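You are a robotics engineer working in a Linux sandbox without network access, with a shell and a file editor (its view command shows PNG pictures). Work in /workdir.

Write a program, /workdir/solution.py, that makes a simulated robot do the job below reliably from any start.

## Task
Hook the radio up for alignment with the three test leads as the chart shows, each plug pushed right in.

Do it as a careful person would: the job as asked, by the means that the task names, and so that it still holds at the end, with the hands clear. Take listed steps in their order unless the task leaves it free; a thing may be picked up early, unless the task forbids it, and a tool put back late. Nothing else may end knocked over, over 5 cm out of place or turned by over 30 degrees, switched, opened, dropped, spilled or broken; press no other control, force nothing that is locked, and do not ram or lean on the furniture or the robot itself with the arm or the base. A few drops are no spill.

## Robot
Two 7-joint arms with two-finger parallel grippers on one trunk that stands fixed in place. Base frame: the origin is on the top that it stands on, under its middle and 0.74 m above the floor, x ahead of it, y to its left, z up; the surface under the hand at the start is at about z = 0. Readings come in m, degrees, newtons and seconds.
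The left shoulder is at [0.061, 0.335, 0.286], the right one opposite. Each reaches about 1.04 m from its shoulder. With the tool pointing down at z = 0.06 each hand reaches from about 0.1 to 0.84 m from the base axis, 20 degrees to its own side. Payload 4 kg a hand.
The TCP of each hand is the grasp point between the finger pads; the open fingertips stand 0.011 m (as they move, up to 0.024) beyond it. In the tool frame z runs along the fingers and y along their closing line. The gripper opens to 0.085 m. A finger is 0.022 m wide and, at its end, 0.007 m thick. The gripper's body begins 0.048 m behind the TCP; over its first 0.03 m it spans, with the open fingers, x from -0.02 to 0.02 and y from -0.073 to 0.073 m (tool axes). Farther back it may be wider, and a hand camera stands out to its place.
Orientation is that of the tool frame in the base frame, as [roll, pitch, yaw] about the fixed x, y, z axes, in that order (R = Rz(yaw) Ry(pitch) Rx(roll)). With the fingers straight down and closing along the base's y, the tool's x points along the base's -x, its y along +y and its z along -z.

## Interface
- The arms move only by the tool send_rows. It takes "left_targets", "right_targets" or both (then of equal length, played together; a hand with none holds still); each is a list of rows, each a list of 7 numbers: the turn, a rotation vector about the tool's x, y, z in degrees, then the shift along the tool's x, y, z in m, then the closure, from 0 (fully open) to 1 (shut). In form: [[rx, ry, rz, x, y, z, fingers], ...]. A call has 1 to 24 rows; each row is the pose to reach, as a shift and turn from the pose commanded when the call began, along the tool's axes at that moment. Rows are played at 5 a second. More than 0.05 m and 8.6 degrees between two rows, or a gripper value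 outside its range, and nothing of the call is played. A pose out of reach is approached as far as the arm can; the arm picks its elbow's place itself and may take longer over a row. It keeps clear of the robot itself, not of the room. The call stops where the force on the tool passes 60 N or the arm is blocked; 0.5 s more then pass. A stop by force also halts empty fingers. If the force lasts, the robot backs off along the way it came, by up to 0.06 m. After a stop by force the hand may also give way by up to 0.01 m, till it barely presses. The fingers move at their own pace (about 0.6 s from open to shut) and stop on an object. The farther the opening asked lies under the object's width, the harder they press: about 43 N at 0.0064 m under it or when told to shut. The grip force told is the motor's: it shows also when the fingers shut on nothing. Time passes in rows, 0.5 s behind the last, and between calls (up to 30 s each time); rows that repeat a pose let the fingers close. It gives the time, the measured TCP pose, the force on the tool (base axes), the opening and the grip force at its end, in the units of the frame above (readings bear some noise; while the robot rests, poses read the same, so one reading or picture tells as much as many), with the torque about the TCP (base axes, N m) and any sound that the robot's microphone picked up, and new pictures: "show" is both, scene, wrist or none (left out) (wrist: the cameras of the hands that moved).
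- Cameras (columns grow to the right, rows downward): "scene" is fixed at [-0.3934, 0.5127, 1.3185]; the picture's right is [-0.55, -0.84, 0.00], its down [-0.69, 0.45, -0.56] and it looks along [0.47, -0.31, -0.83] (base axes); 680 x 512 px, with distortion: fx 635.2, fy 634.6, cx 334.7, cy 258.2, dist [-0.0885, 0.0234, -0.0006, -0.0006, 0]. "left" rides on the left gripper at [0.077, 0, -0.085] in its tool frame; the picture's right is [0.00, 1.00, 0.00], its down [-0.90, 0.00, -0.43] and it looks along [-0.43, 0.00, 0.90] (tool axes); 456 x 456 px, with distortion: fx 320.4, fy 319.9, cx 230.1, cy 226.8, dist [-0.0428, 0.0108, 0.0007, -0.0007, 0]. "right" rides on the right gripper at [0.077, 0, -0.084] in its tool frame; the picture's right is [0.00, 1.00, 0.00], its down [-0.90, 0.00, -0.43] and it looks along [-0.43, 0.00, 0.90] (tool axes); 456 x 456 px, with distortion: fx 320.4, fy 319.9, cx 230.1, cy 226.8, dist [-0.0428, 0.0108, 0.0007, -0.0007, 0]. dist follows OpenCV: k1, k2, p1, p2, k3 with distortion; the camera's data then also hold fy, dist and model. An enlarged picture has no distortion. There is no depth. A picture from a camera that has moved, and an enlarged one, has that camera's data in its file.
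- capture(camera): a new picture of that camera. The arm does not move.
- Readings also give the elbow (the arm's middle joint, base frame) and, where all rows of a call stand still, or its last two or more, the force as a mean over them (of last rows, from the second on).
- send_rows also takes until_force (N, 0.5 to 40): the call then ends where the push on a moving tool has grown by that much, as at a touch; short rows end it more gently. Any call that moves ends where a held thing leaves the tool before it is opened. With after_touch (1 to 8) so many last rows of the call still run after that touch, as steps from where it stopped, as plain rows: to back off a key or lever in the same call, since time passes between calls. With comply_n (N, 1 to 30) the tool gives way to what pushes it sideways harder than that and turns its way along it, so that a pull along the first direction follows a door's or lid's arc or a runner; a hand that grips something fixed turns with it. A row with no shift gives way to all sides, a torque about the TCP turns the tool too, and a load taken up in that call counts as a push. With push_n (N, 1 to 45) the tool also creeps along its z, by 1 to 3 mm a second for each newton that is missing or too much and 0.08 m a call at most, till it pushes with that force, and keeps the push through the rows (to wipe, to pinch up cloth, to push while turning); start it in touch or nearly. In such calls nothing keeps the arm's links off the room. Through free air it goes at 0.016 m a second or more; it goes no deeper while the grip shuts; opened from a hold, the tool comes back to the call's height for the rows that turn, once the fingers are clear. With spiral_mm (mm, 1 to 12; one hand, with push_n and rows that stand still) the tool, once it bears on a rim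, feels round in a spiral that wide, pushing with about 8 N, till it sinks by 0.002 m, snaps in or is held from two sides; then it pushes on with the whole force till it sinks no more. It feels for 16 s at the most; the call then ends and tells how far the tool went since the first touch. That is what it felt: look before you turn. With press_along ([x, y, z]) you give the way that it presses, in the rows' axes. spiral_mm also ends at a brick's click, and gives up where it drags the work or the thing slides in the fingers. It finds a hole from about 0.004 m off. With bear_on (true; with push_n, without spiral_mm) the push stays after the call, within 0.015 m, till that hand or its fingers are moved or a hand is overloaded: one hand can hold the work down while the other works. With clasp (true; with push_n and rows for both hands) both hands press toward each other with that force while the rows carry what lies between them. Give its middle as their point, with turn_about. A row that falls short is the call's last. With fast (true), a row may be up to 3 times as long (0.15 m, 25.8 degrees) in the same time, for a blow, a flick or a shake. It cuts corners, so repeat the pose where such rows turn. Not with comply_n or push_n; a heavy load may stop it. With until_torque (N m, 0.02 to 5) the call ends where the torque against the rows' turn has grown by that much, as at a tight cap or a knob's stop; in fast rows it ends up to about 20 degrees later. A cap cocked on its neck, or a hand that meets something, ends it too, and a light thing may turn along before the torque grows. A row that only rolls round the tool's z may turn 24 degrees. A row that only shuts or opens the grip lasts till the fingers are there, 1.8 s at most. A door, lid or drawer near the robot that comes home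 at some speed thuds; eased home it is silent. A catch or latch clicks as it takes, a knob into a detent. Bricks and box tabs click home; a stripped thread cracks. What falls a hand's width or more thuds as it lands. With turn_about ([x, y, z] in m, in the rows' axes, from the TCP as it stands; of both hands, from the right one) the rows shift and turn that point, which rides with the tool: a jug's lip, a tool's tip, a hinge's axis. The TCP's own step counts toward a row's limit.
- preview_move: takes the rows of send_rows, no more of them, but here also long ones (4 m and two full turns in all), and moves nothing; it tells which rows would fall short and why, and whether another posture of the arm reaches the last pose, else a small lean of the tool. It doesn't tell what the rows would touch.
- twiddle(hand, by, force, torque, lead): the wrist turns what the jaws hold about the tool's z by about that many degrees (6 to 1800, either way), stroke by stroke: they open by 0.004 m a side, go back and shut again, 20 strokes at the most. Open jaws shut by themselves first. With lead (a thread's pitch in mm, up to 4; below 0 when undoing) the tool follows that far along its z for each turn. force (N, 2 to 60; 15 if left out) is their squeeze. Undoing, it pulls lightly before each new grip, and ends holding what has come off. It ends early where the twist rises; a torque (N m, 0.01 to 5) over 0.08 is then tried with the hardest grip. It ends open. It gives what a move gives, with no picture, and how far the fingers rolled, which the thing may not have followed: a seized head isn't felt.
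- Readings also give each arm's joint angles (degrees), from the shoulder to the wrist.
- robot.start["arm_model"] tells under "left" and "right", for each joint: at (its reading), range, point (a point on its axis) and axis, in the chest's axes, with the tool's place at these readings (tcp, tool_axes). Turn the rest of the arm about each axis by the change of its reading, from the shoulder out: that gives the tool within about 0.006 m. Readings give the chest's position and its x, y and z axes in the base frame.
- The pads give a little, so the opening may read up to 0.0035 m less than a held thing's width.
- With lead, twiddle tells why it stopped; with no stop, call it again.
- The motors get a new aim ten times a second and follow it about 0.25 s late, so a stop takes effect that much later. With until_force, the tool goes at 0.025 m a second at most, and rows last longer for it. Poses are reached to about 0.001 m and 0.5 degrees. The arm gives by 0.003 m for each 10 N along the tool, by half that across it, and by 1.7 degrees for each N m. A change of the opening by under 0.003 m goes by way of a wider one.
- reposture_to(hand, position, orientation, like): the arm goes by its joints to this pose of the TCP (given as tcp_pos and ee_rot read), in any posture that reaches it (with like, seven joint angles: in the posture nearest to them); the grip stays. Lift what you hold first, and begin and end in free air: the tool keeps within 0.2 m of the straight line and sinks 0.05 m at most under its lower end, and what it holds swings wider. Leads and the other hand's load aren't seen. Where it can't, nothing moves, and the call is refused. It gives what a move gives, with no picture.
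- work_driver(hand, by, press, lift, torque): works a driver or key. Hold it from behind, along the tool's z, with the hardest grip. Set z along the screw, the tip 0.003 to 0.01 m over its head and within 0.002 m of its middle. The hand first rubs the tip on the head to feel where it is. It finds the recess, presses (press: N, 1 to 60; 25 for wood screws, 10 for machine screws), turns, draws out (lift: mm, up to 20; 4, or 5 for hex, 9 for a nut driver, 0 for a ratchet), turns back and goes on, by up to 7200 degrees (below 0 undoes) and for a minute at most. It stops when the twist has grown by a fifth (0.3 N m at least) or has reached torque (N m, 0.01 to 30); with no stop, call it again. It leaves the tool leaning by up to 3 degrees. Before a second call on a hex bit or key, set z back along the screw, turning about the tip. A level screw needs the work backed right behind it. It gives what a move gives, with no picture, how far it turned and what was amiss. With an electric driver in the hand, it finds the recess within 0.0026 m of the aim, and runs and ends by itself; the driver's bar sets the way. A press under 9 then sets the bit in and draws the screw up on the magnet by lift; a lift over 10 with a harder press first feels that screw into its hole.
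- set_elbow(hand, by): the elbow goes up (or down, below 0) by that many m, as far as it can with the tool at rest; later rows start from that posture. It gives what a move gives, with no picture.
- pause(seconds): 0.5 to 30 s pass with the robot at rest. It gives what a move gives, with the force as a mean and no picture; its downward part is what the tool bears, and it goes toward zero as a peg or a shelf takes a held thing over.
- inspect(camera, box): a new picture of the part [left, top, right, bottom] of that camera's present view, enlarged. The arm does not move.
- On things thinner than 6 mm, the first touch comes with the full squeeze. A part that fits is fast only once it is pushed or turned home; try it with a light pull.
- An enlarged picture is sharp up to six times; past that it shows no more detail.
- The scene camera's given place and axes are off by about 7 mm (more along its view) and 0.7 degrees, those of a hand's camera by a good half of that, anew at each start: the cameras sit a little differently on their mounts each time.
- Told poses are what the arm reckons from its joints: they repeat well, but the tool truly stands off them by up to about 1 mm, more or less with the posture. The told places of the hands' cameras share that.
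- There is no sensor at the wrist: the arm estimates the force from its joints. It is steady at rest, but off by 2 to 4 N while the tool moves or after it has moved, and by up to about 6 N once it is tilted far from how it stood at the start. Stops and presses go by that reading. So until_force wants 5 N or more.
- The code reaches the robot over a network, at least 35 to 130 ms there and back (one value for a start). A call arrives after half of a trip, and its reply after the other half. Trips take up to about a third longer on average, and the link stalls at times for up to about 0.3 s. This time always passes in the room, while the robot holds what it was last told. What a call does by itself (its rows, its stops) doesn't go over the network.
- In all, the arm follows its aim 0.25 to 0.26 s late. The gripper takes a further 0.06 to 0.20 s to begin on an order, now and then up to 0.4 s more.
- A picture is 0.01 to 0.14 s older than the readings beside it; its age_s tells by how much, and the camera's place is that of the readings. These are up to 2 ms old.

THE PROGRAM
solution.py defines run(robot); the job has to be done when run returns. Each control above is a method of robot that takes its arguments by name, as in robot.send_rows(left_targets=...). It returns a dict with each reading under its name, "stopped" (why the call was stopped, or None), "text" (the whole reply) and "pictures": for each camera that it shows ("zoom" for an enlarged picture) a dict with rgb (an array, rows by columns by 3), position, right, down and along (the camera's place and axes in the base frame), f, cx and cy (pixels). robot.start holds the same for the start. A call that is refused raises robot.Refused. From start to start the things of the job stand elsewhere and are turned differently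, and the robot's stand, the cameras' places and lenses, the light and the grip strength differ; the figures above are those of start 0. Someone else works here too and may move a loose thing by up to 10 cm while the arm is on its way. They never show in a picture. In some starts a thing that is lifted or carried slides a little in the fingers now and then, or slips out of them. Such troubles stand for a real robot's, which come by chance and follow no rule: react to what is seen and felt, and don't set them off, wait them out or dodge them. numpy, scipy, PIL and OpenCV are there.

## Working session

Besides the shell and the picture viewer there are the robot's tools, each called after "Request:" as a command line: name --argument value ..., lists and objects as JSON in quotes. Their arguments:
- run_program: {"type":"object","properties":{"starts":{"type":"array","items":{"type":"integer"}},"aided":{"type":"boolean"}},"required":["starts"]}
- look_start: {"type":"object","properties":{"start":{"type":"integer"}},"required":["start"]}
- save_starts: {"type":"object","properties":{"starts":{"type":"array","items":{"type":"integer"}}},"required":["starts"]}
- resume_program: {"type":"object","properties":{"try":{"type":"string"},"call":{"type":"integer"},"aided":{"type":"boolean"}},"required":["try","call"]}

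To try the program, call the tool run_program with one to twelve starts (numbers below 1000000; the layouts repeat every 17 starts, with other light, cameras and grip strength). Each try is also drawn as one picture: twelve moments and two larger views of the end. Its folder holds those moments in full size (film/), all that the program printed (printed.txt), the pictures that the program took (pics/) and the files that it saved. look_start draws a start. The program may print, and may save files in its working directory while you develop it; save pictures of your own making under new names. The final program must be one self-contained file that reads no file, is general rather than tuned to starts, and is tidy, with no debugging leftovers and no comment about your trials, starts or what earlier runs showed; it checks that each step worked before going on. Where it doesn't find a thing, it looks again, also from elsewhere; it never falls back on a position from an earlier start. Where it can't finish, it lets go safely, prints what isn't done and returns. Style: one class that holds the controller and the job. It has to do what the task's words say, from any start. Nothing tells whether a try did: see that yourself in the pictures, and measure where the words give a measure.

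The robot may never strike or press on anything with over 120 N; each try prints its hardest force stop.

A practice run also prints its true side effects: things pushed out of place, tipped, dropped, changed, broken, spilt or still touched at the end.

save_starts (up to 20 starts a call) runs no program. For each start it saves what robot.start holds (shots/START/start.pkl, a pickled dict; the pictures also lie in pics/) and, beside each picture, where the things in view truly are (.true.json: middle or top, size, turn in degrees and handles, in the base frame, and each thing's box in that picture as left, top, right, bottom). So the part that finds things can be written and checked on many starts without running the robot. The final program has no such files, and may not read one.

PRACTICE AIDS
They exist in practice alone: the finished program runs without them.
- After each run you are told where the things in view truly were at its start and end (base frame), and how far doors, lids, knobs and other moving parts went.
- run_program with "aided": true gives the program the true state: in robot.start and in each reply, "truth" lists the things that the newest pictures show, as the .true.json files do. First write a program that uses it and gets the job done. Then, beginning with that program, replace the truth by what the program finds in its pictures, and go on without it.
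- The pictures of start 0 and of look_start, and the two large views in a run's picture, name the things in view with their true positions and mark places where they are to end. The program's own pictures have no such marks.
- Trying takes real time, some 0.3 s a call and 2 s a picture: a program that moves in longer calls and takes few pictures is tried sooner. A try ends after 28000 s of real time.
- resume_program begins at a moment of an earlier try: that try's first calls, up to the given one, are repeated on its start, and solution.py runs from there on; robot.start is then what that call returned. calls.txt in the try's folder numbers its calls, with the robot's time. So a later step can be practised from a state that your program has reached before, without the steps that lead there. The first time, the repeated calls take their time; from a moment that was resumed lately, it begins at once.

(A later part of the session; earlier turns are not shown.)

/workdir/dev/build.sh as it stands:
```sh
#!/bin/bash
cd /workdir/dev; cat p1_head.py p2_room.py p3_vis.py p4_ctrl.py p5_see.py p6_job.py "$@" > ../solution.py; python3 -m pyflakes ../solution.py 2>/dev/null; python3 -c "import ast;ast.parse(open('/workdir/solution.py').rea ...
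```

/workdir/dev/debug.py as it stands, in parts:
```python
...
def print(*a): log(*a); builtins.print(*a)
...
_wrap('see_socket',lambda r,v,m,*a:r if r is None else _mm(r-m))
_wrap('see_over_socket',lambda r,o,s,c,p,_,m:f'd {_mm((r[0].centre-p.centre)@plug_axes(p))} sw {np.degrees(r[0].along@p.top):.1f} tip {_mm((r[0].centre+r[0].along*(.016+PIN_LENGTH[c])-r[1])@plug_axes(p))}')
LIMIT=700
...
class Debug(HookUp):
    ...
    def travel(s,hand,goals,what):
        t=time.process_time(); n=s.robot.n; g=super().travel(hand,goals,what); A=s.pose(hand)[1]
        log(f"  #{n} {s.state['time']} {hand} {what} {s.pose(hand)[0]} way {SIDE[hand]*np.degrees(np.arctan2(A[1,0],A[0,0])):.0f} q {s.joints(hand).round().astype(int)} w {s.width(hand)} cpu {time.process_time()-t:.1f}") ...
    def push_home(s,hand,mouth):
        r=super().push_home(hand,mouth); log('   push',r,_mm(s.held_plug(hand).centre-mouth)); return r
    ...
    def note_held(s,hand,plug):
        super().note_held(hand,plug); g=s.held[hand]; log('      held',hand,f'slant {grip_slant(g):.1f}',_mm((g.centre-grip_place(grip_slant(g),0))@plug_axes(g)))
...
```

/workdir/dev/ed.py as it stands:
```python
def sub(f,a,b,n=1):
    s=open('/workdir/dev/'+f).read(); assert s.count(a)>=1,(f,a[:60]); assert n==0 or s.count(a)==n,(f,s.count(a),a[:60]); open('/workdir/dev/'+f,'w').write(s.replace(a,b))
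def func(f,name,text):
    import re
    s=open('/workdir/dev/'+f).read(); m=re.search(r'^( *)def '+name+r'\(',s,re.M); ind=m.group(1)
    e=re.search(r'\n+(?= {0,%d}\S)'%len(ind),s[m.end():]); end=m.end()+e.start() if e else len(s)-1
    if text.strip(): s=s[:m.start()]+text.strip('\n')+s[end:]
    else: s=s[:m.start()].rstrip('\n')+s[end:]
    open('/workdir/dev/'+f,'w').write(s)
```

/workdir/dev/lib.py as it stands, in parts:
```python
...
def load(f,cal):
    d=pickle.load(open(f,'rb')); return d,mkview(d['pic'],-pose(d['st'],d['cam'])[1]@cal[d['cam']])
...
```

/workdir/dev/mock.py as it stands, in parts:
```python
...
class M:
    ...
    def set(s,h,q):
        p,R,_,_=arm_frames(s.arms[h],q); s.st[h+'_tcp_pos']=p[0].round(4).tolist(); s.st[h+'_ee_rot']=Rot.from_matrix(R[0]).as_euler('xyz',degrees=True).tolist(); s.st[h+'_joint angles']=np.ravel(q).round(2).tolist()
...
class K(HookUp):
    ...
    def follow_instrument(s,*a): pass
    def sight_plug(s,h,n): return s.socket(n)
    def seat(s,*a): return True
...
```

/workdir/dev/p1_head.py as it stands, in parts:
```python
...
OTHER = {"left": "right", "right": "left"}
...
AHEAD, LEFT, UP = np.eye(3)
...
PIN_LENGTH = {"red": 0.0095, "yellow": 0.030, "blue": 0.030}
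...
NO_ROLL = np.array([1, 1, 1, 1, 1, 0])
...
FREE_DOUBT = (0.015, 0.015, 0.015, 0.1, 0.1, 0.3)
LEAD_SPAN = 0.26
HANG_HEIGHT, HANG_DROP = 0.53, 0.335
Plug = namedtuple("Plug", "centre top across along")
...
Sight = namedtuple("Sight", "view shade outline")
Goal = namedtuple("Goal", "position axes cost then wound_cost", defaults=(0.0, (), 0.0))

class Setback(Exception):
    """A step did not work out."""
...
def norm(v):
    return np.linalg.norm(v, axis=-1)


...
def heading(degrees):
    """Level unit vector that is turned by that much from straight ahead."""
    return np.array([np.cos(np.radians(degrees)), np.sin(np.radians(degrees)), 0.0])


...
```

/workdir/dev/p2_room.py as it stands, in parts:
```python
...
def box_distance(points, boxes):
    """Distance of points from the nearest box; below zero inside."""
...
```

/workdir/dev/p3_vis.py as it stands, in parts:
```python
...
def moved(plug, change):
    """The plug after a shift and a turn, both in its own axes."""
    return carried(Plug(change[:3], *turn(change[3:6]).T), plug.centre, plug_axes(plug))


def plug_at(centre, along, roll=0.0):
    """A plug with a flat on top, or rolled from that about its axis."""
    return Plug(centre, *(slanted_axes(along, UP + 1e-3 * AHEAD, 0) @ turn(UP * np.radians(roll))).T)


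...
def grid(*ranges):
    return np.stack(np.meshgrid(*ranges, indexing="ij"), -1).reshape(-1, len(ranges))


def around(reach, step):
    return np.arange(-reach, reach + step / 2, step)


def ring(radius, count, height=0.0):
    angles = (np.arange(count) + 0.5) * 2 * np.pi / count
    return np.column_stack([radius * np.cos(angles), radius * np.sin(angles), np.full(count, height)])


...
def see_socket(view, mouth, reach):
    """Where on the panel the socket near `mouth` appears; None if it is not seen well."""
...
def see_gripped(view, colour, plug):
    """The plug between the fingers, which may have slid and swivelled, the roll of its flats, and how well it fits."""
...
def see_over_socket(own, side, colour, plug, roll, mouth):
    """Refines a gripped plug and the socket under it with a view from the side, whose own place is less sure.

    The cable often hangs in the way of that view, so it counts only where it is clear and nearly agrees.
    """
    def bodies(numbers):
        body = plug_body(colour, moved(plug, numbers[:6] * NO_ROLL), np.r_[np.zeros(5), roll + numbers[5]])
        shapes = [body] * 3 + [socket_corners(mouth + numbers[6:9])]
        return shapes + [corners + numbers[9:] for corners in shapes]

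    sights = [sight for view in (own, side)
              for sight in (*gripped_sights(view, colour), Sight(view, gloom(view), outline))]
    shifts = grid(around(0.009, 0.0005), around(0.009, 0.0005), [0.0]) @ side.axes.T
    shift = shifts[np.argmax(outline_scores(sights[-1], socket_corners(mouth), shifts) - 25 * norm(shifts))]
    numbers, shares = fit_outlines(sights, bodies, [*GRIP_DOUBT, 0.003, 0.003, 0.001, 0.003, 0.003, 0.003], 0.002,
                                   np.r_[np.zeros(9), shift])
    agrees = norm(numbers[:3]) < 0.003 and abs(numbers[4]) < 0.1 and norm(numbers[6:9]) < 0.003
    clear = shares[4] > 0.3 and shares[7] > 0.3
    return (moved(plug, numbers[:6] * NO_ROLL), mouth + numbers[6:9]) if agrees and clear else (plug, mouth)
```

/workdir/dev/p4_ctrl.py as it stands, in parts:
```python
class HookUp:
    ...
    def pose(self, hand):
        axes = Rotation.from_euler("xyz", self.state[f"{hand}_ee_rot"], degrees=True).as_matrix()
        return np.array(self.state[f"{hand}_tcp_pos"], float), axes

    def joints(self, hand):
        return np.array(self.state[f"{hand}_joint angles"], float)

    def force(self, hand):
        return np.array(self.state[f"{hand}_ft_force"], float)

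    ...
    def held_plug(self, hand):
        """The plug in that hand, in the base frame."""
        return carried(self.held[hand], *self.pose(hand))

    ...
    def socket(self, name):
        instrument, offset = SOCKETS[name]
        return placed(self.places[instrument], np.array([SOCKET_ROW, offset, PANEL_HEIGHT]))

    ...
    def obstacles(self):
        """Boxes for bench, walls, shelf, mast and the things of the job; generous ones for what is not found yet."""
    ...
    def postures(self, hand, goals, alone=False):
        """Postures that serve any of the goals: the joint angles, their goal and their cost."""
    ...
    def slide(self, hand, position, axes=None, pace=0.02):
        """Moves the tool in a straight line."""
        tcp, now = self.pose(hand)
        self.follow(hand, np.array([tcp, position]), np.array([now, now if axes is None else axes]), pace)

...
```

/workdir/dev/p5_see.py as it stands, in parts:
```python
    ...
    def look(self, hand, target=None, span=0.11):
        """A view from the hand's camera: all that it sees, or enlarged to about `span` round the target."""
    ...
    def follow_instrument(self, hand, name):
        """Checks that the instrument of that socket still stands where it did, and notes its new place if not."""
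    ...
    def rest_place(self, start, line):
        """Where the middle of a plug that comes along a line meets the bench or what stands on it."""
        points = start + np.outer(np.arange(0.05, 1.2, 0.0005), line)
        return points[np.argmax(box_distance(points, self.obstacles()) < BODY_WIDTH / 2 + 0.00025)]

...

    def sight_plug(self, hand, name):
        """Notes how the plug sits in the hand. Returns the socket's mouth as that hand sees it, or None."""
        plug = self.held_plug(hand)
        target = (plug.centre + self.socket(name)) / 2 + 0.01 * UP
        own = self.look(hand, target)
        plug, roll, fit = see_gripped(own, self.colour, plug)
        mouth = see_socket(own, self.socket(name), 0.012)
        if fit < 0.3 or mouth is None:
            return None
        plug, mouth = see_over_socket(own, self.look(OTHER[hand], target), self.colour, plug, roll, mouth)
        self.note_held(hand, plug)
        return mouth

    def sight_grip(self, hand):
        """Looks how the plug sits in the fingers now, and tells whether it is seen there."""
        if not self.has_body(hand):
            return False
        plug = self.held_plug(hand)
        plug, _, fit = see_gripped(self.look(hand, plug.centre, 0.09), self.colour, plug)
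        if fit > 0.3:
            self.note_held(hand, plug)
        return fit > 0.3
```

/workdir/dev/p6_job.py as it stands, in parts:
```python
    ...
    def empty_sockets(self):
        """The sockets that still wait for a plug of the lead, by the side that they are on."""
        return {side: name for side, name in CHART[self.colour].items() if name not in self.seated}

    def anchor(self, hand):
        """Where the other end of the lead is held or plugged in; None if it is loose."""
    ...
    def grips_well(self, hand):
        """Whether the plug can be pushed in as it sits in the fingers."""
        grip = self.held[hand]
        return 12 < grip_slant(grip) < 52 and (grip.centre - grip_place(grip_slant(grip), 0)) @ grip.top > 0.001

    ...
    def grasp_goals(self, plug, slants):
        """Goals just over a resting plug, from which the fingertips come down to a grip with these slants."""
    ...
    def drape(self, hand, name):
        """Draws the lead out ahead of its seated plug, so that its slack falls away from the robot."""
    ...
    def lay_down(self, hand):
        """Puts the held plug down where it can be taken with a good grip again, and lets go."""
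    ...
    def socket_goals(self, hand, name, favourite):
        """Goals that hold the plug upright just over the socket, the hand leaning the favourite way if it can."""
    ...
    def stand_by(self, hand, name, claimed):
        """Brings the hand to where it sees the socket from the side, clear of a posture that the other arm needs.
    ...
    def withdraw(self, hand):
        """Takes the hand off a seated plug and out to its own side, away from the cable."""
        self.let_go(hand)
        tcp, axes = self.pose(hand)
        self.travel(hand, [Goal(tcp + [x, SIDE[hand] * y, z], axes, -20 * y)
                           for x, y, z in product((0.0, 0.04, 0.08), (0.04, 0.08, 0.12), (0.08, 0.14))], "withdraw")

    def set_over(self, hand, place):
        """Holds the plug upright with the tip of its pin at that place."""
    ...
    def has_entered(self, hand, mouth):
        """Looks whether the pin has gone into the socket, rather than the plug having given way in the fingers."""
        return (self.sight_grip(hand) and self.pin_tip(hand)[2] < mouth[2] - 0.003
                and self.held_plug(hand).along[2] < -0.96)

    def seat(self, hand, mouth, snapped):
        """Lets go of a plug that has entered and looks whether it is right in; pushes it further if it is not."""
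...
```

```bash
cd /workdir/dev; python3 - <<'E'
from ed import *
sub('p3_vis.py','''    The cable often hangs in the way of that view, so it counts only where it is clear and nearly agrees.
''','''    None where the cable or a finger hides too much in that view.
''')
sub('p3_vis.py','''    agrees = norm(numbers[:3]) < 0.003 and abs(numbers[4]) < 0.1 and norm(numbers[6:9]) < 0.003
    clear = shares[4] > 0.3 and shares[7] > 0.3
    return (moved(plug, numbers[:6] * NO_ROLL), mouth + numbers[6:9]) if agrees and clear else (plug, mouth)
''','''    front, boot, _, socket = shares[4:]
    if front + boot < 1 or socket < 0.4 or norm(numbers[:3]) > 0.005:
        return None
    return moved(plug, numbers[:6] * NO_ROLL), mouth + numbers[6:9]
''')
func('p5_see.py','sight_plug','''
    def sight_plug(self, hand, name, before=None):
        """Looks at the held plug over its socket, and notes how it sits in the hand.

        Returns the aim: the socket's mouth as that hand sees it. Where the look is poorer than the one before, the
        aim of that one stands.
        """
        plug = self.held_plug(hand)
        target = (plug.centre + self.socket(name)) / 2 + 0.01 * UP
        own = self.look(hand, target)
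        plug, roll, fit = see_gripped(own, self.colour, plug)
        mouth = see_socket(own, self.socket(name), 0.012)
        if fit < GRIP_FIT or mouth is None:
            return None
        refined = see_over_socket(own, self.look(OTHER[hand], target), self.colour, plug, roll, mouth)
        if not refined and before and before.from_two_sides and norm(mouth - before.mouth) < 0.003:
            return before
        plug, mouth = refined or (plug, mouth)
        self.note_held(hand, plug)
        return Aim(mouth, bool(refined))
''')
sub('p5_see.py','''        if fit > 0.3:
            self.note_held(hand, plug)
        return fit > 0.3''','''        if fit > GRIP_FIT:
            self.note_held(hand, plug)
        return fit > GRIP_FIT''')
sub('p1_head.py','LEAD_SPAN =','GRIP_FIT = 0.4\nLEAD_SPAN =')
sub('p1_head.py','Goal = named','Aim = namedtuple("Aim", "mouth from_two_sides")\nGoal = named')
sub('p6_job.py','mouth[2] - 0.003\n','mouth[2] - 0.0035\n')
func('p6_job.py','plug_in','''
    def comes_off(self, hand, rest):
        """Lifts the plug off its socket with a light pull. If it holds in there, sets it back and says no."""
        start = self.pose(hand)[0]
        for rise in (0.008, 0.02, PIN_LENGTH[self.colour] + 0.015):
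            self.slide(hand, start + rise * UP, pace=0.004)
            if rest - self.force(hand)[2] > 6:
                self.slide(hand, start, pace=0.003)
                return False
        return True

    def insert(self, hand, name):
        """Aims the held plug at the socket under it and pushes, till its pin is in. Tells whether it is right in."""
        for offset in (0, 0, 0.0025, -0.0025, 0.005, -0.005):
            aim = self.sight_plug(hand, name)
            if not aim or not self.grips_well(hand):
                break
            self.set_over(hand, aim.mouth + 0.007 * UP)
            mouth = (self.sight_plug(hand, name, aim) or aim).mouth
            self.set_over(hand, mouth + 0.005 * UP + offset * self.held_plug(hand).top)
            rest = self.force(hand)[2]
            snapped = self.push_home(hand, mouth)
            if snapped or self.has_entered(hand, mouth) or not self.comes_off(hand, rest):
                return self.seat(hand, mouth, snapped)
        self.slide(hand, self.pose(hand)[0] + 0.06 * UP)
        raise Setback(f"the {self.colour} plug does not go into {name}")

    def plug_in(self, hand, name, favourite):
        """Brings the held plug to its socket, with the other hand watching, pushes it home and lets go."""
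        if len(self.empty_sockets()) == 1:
            with suppress(Setback):
                self.drape(hand, name)
        q, _, cost = self.postures(hand, self.socket_goals(hand, name, favourite), alone=True)
        if not len(q):
            raise Setback(f"the {hand} hand cannot reach {name}")
        self.stand_by(OTHER[hand], name, q[np.argmin(cost + norm(q - self.joints(hand)) / 100)])
        self.follow_instrument(OTHER[hand], name)
        self.travel(hand, self.socket_goals(hand, name, favourite), name)
        if self.insert(hand, name):
            self.seated.add(name)
        self.withdraw(hand)
''')
sub('mock.py','def sight_plug(s,h,n): return s.socket(n)','def sight_plug(s,h,n,b=None): return Aim(s.socket(n),True)')
sub('debug.py',"lambda r,o,s,c,p,_,m:f","lambda r,o,s,c,p,_,m:r and f")
E
cat > rep.py <<'E'
import sys
ARGS=sys.argv[1:]; sys.argv=['x']+[a for a in ARGS if a=='-v']
exec(open('/workdir/dev/mock.py').read())
def replay(f):
    d=pickle.load(open(f,'rb')); k=K(M(0)); k.note=[]
    for n in ('colour','places','board','chart','mounts','seated','opening'): setattr(k,n,d[n])
    k.held={h:g and Plug(*g) for h,g in d['held'].items()}; k.state.update(d['st']); k.robot.st.update(d['st']); return k
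E
cat > t2.py <<'E'
exec(open('/workdir/dev/rep.py').read())
k=replay('/workdir/runs/021_start1001/d248_sight_grip_right.pkl')
P=k.postures
def post(h,g,alone=False):
    r=P(h,g,alone); print(len(g),len(r[0]),len(set(r[1]))); return r
k.postures=post
try: k.lay_down('right')
except Setback as e: print(e)
a=k.anchor('right'); print(a,k.joints('right'))
for x,y in grid((-.0,.025,.06,.085),around(.2,.04)):
    r=k.rest_place(np.r_[a[:2]+[x,y],.2],-UP)
    if np.ptp(box_distance(r+ring(.016,8),k.obstacles()))>.001: continue
    W=range(0,360,30); q,w,c=P('right',[k.grasp_goals(plug_at(r+.003*UP,heading(h)),(45,))[0] for h in W])
    print(r,{W[i]:int(q[w==i][:,6].min()) for i in set(w)})
E
python3 t2.py -v
```

```text
70 15 3
3 45 1
3 32 1
3 46 1
3 42 1
3 47 1
3 43 1
3 44 1
3 42 1
3 46 1
3 40 1
the right hand finds no way to lay the plug down
[0.195 0.146 0.084] [  83.3   47.8   13.1   66.6   -2.3   95.5 -164.2]
[ 0.195 -0.014  0.075] {240: -166, 270: -165, 180: 97, 210: 110}
[0.195 0.026 0.075] {150: 58, 180: 97, 210: 111, 240: 152, 270: -166}
[0.195 0.066 0.075] {120: 0, 150: 61, 180: 91}
[0.195 0.146 0.135] {60: -130, 90: -82, 120: 1, 150: 58, 180: 92}
[0.195 0.186 0.075] {180: 95}
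[0.195 0.226 0.075] {180: 86}
[0.195 0.306 0.007] {}
[0.195 0.346 0.007] {}
[ 0.22  -0.014  0.075] {150: 74, 180: 99, 210: 113, 240: -169, 270: -163, 300: -161}
[0.22  0.026 0.075] {150: 61, 180: 97, 210: 112, 240: 165, 270: -160}
[0.22  0.066 0.075] {120: 6, 150: 71, 180: 109, 210: 120}
[0.22  0.186 0.075] {150: 71, 180: 93}
[0.22  0.226 0.075] {150: 66, 180: 91}
[0.22  0.306 0.007] {}
[0.22  0.346 0.007] {}
[ 0.255 -0.014  0.075] {120: 15, 210: 121, 240: -169, 270: -155, 300: -162}
[0.255 0.026 0.075] {120: 32, 150: 76, 210: 125, 270: -165, 330: -163}
[0.255 0.066 0.075] {330: -162, 120: 15, 150: 68, 210: 140}
[0.255 0.186 0.075] {120: 19, 150: 71, 180: 104}
[0.255 0.226 0.075] {120: 20, 150: 71, 180: 106}
[0.255 0.306 0.007] {}
[0.255 0.346 0.007] {}
[ 0.28  -0.014  0.075] {120: 17, 240: -169, 270: -166, 300: -159, 330: -165}
[0.28  0.026 0.075] {270: -157, 300: -165, 330: -166, 120: 21}
[0.28  0.066 0.075] {330: -162, 30: -156, 90: -57, 120: 21}
[0.28  0.186 0.075] {90: -63, 120: 26, 180: 117}
[0.28  0.226 0.075] {30: -130, 90: -63, 120: 41}
[0.28  0.306 0.007] {}
[0.28  0.346 0.007] {}
```

```bash
cd /workdir && ls dev && wc -l dev/p*.py dev/debug.py && cat dev/build.sh && cat dev/all.sh
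```

```text
aided.py
all.sh
b_board.png
base.py
brief.sh
build.sh
c_board.png
debug.py
e1.py
e2.py
e3.py
e4.py
e5.py
e5h.py
e6.py
ed.py
g2.py
g3.py
grips.py
layouts.txt
lib.py
m0.png
m1.png
m2.png
mock.py
mock0.py
mont.py
ortho.py
p1_head.py
p2_room.py
p3_vis.py
p4_ctrl.py
p4_old.py
p5_see.py
p6_job.py
p6_old.py
pk.py
quiet.py
rep.py
rod.py
stats.py
t.py
t2.py
t3.py
tile.py
v.png
x1.py
   143 dev/p1_head.py
    81 dev/p2_room.py
   399 dev/p3_vis.py
   291 dev/p4_ctrl.py
   256 dev/p4_old.py
   178 dev/p5_see.py
   365 dev/p6_job.py
   204 dev/p6_old.py
     8 dev/pk.py
    67 dev/debug.py
  1992 total
#!/bin/bash
cd /workdir/dev; cat p1_head.py p2_room.py p3_vis.py p4_ctrl.py p5_see.py p6_job.py "$@" > ../solution.py; python3 -m pyflakes ../solution.py 2>/dev/null; python3 -c "import ast;ast.parse(open('/workdir/solution.py').read())"; wc -l ../solution.py
cd /workdir/dev; export OMP_NUM_THREADS=1 OPENBLAS_NUM_THREADS=1; (python3 mock.py 11 0 1 2 3 4 5 6 7 > /tmp/a 2>&1 & python3 mock.py 8 9 10 12 13 14 15 16 > /tmp/b 2>&1; wait); cat /tmp/a /tmp/b | grep -vE "All six|^Setback" | uniq -c | cut -c5-
```

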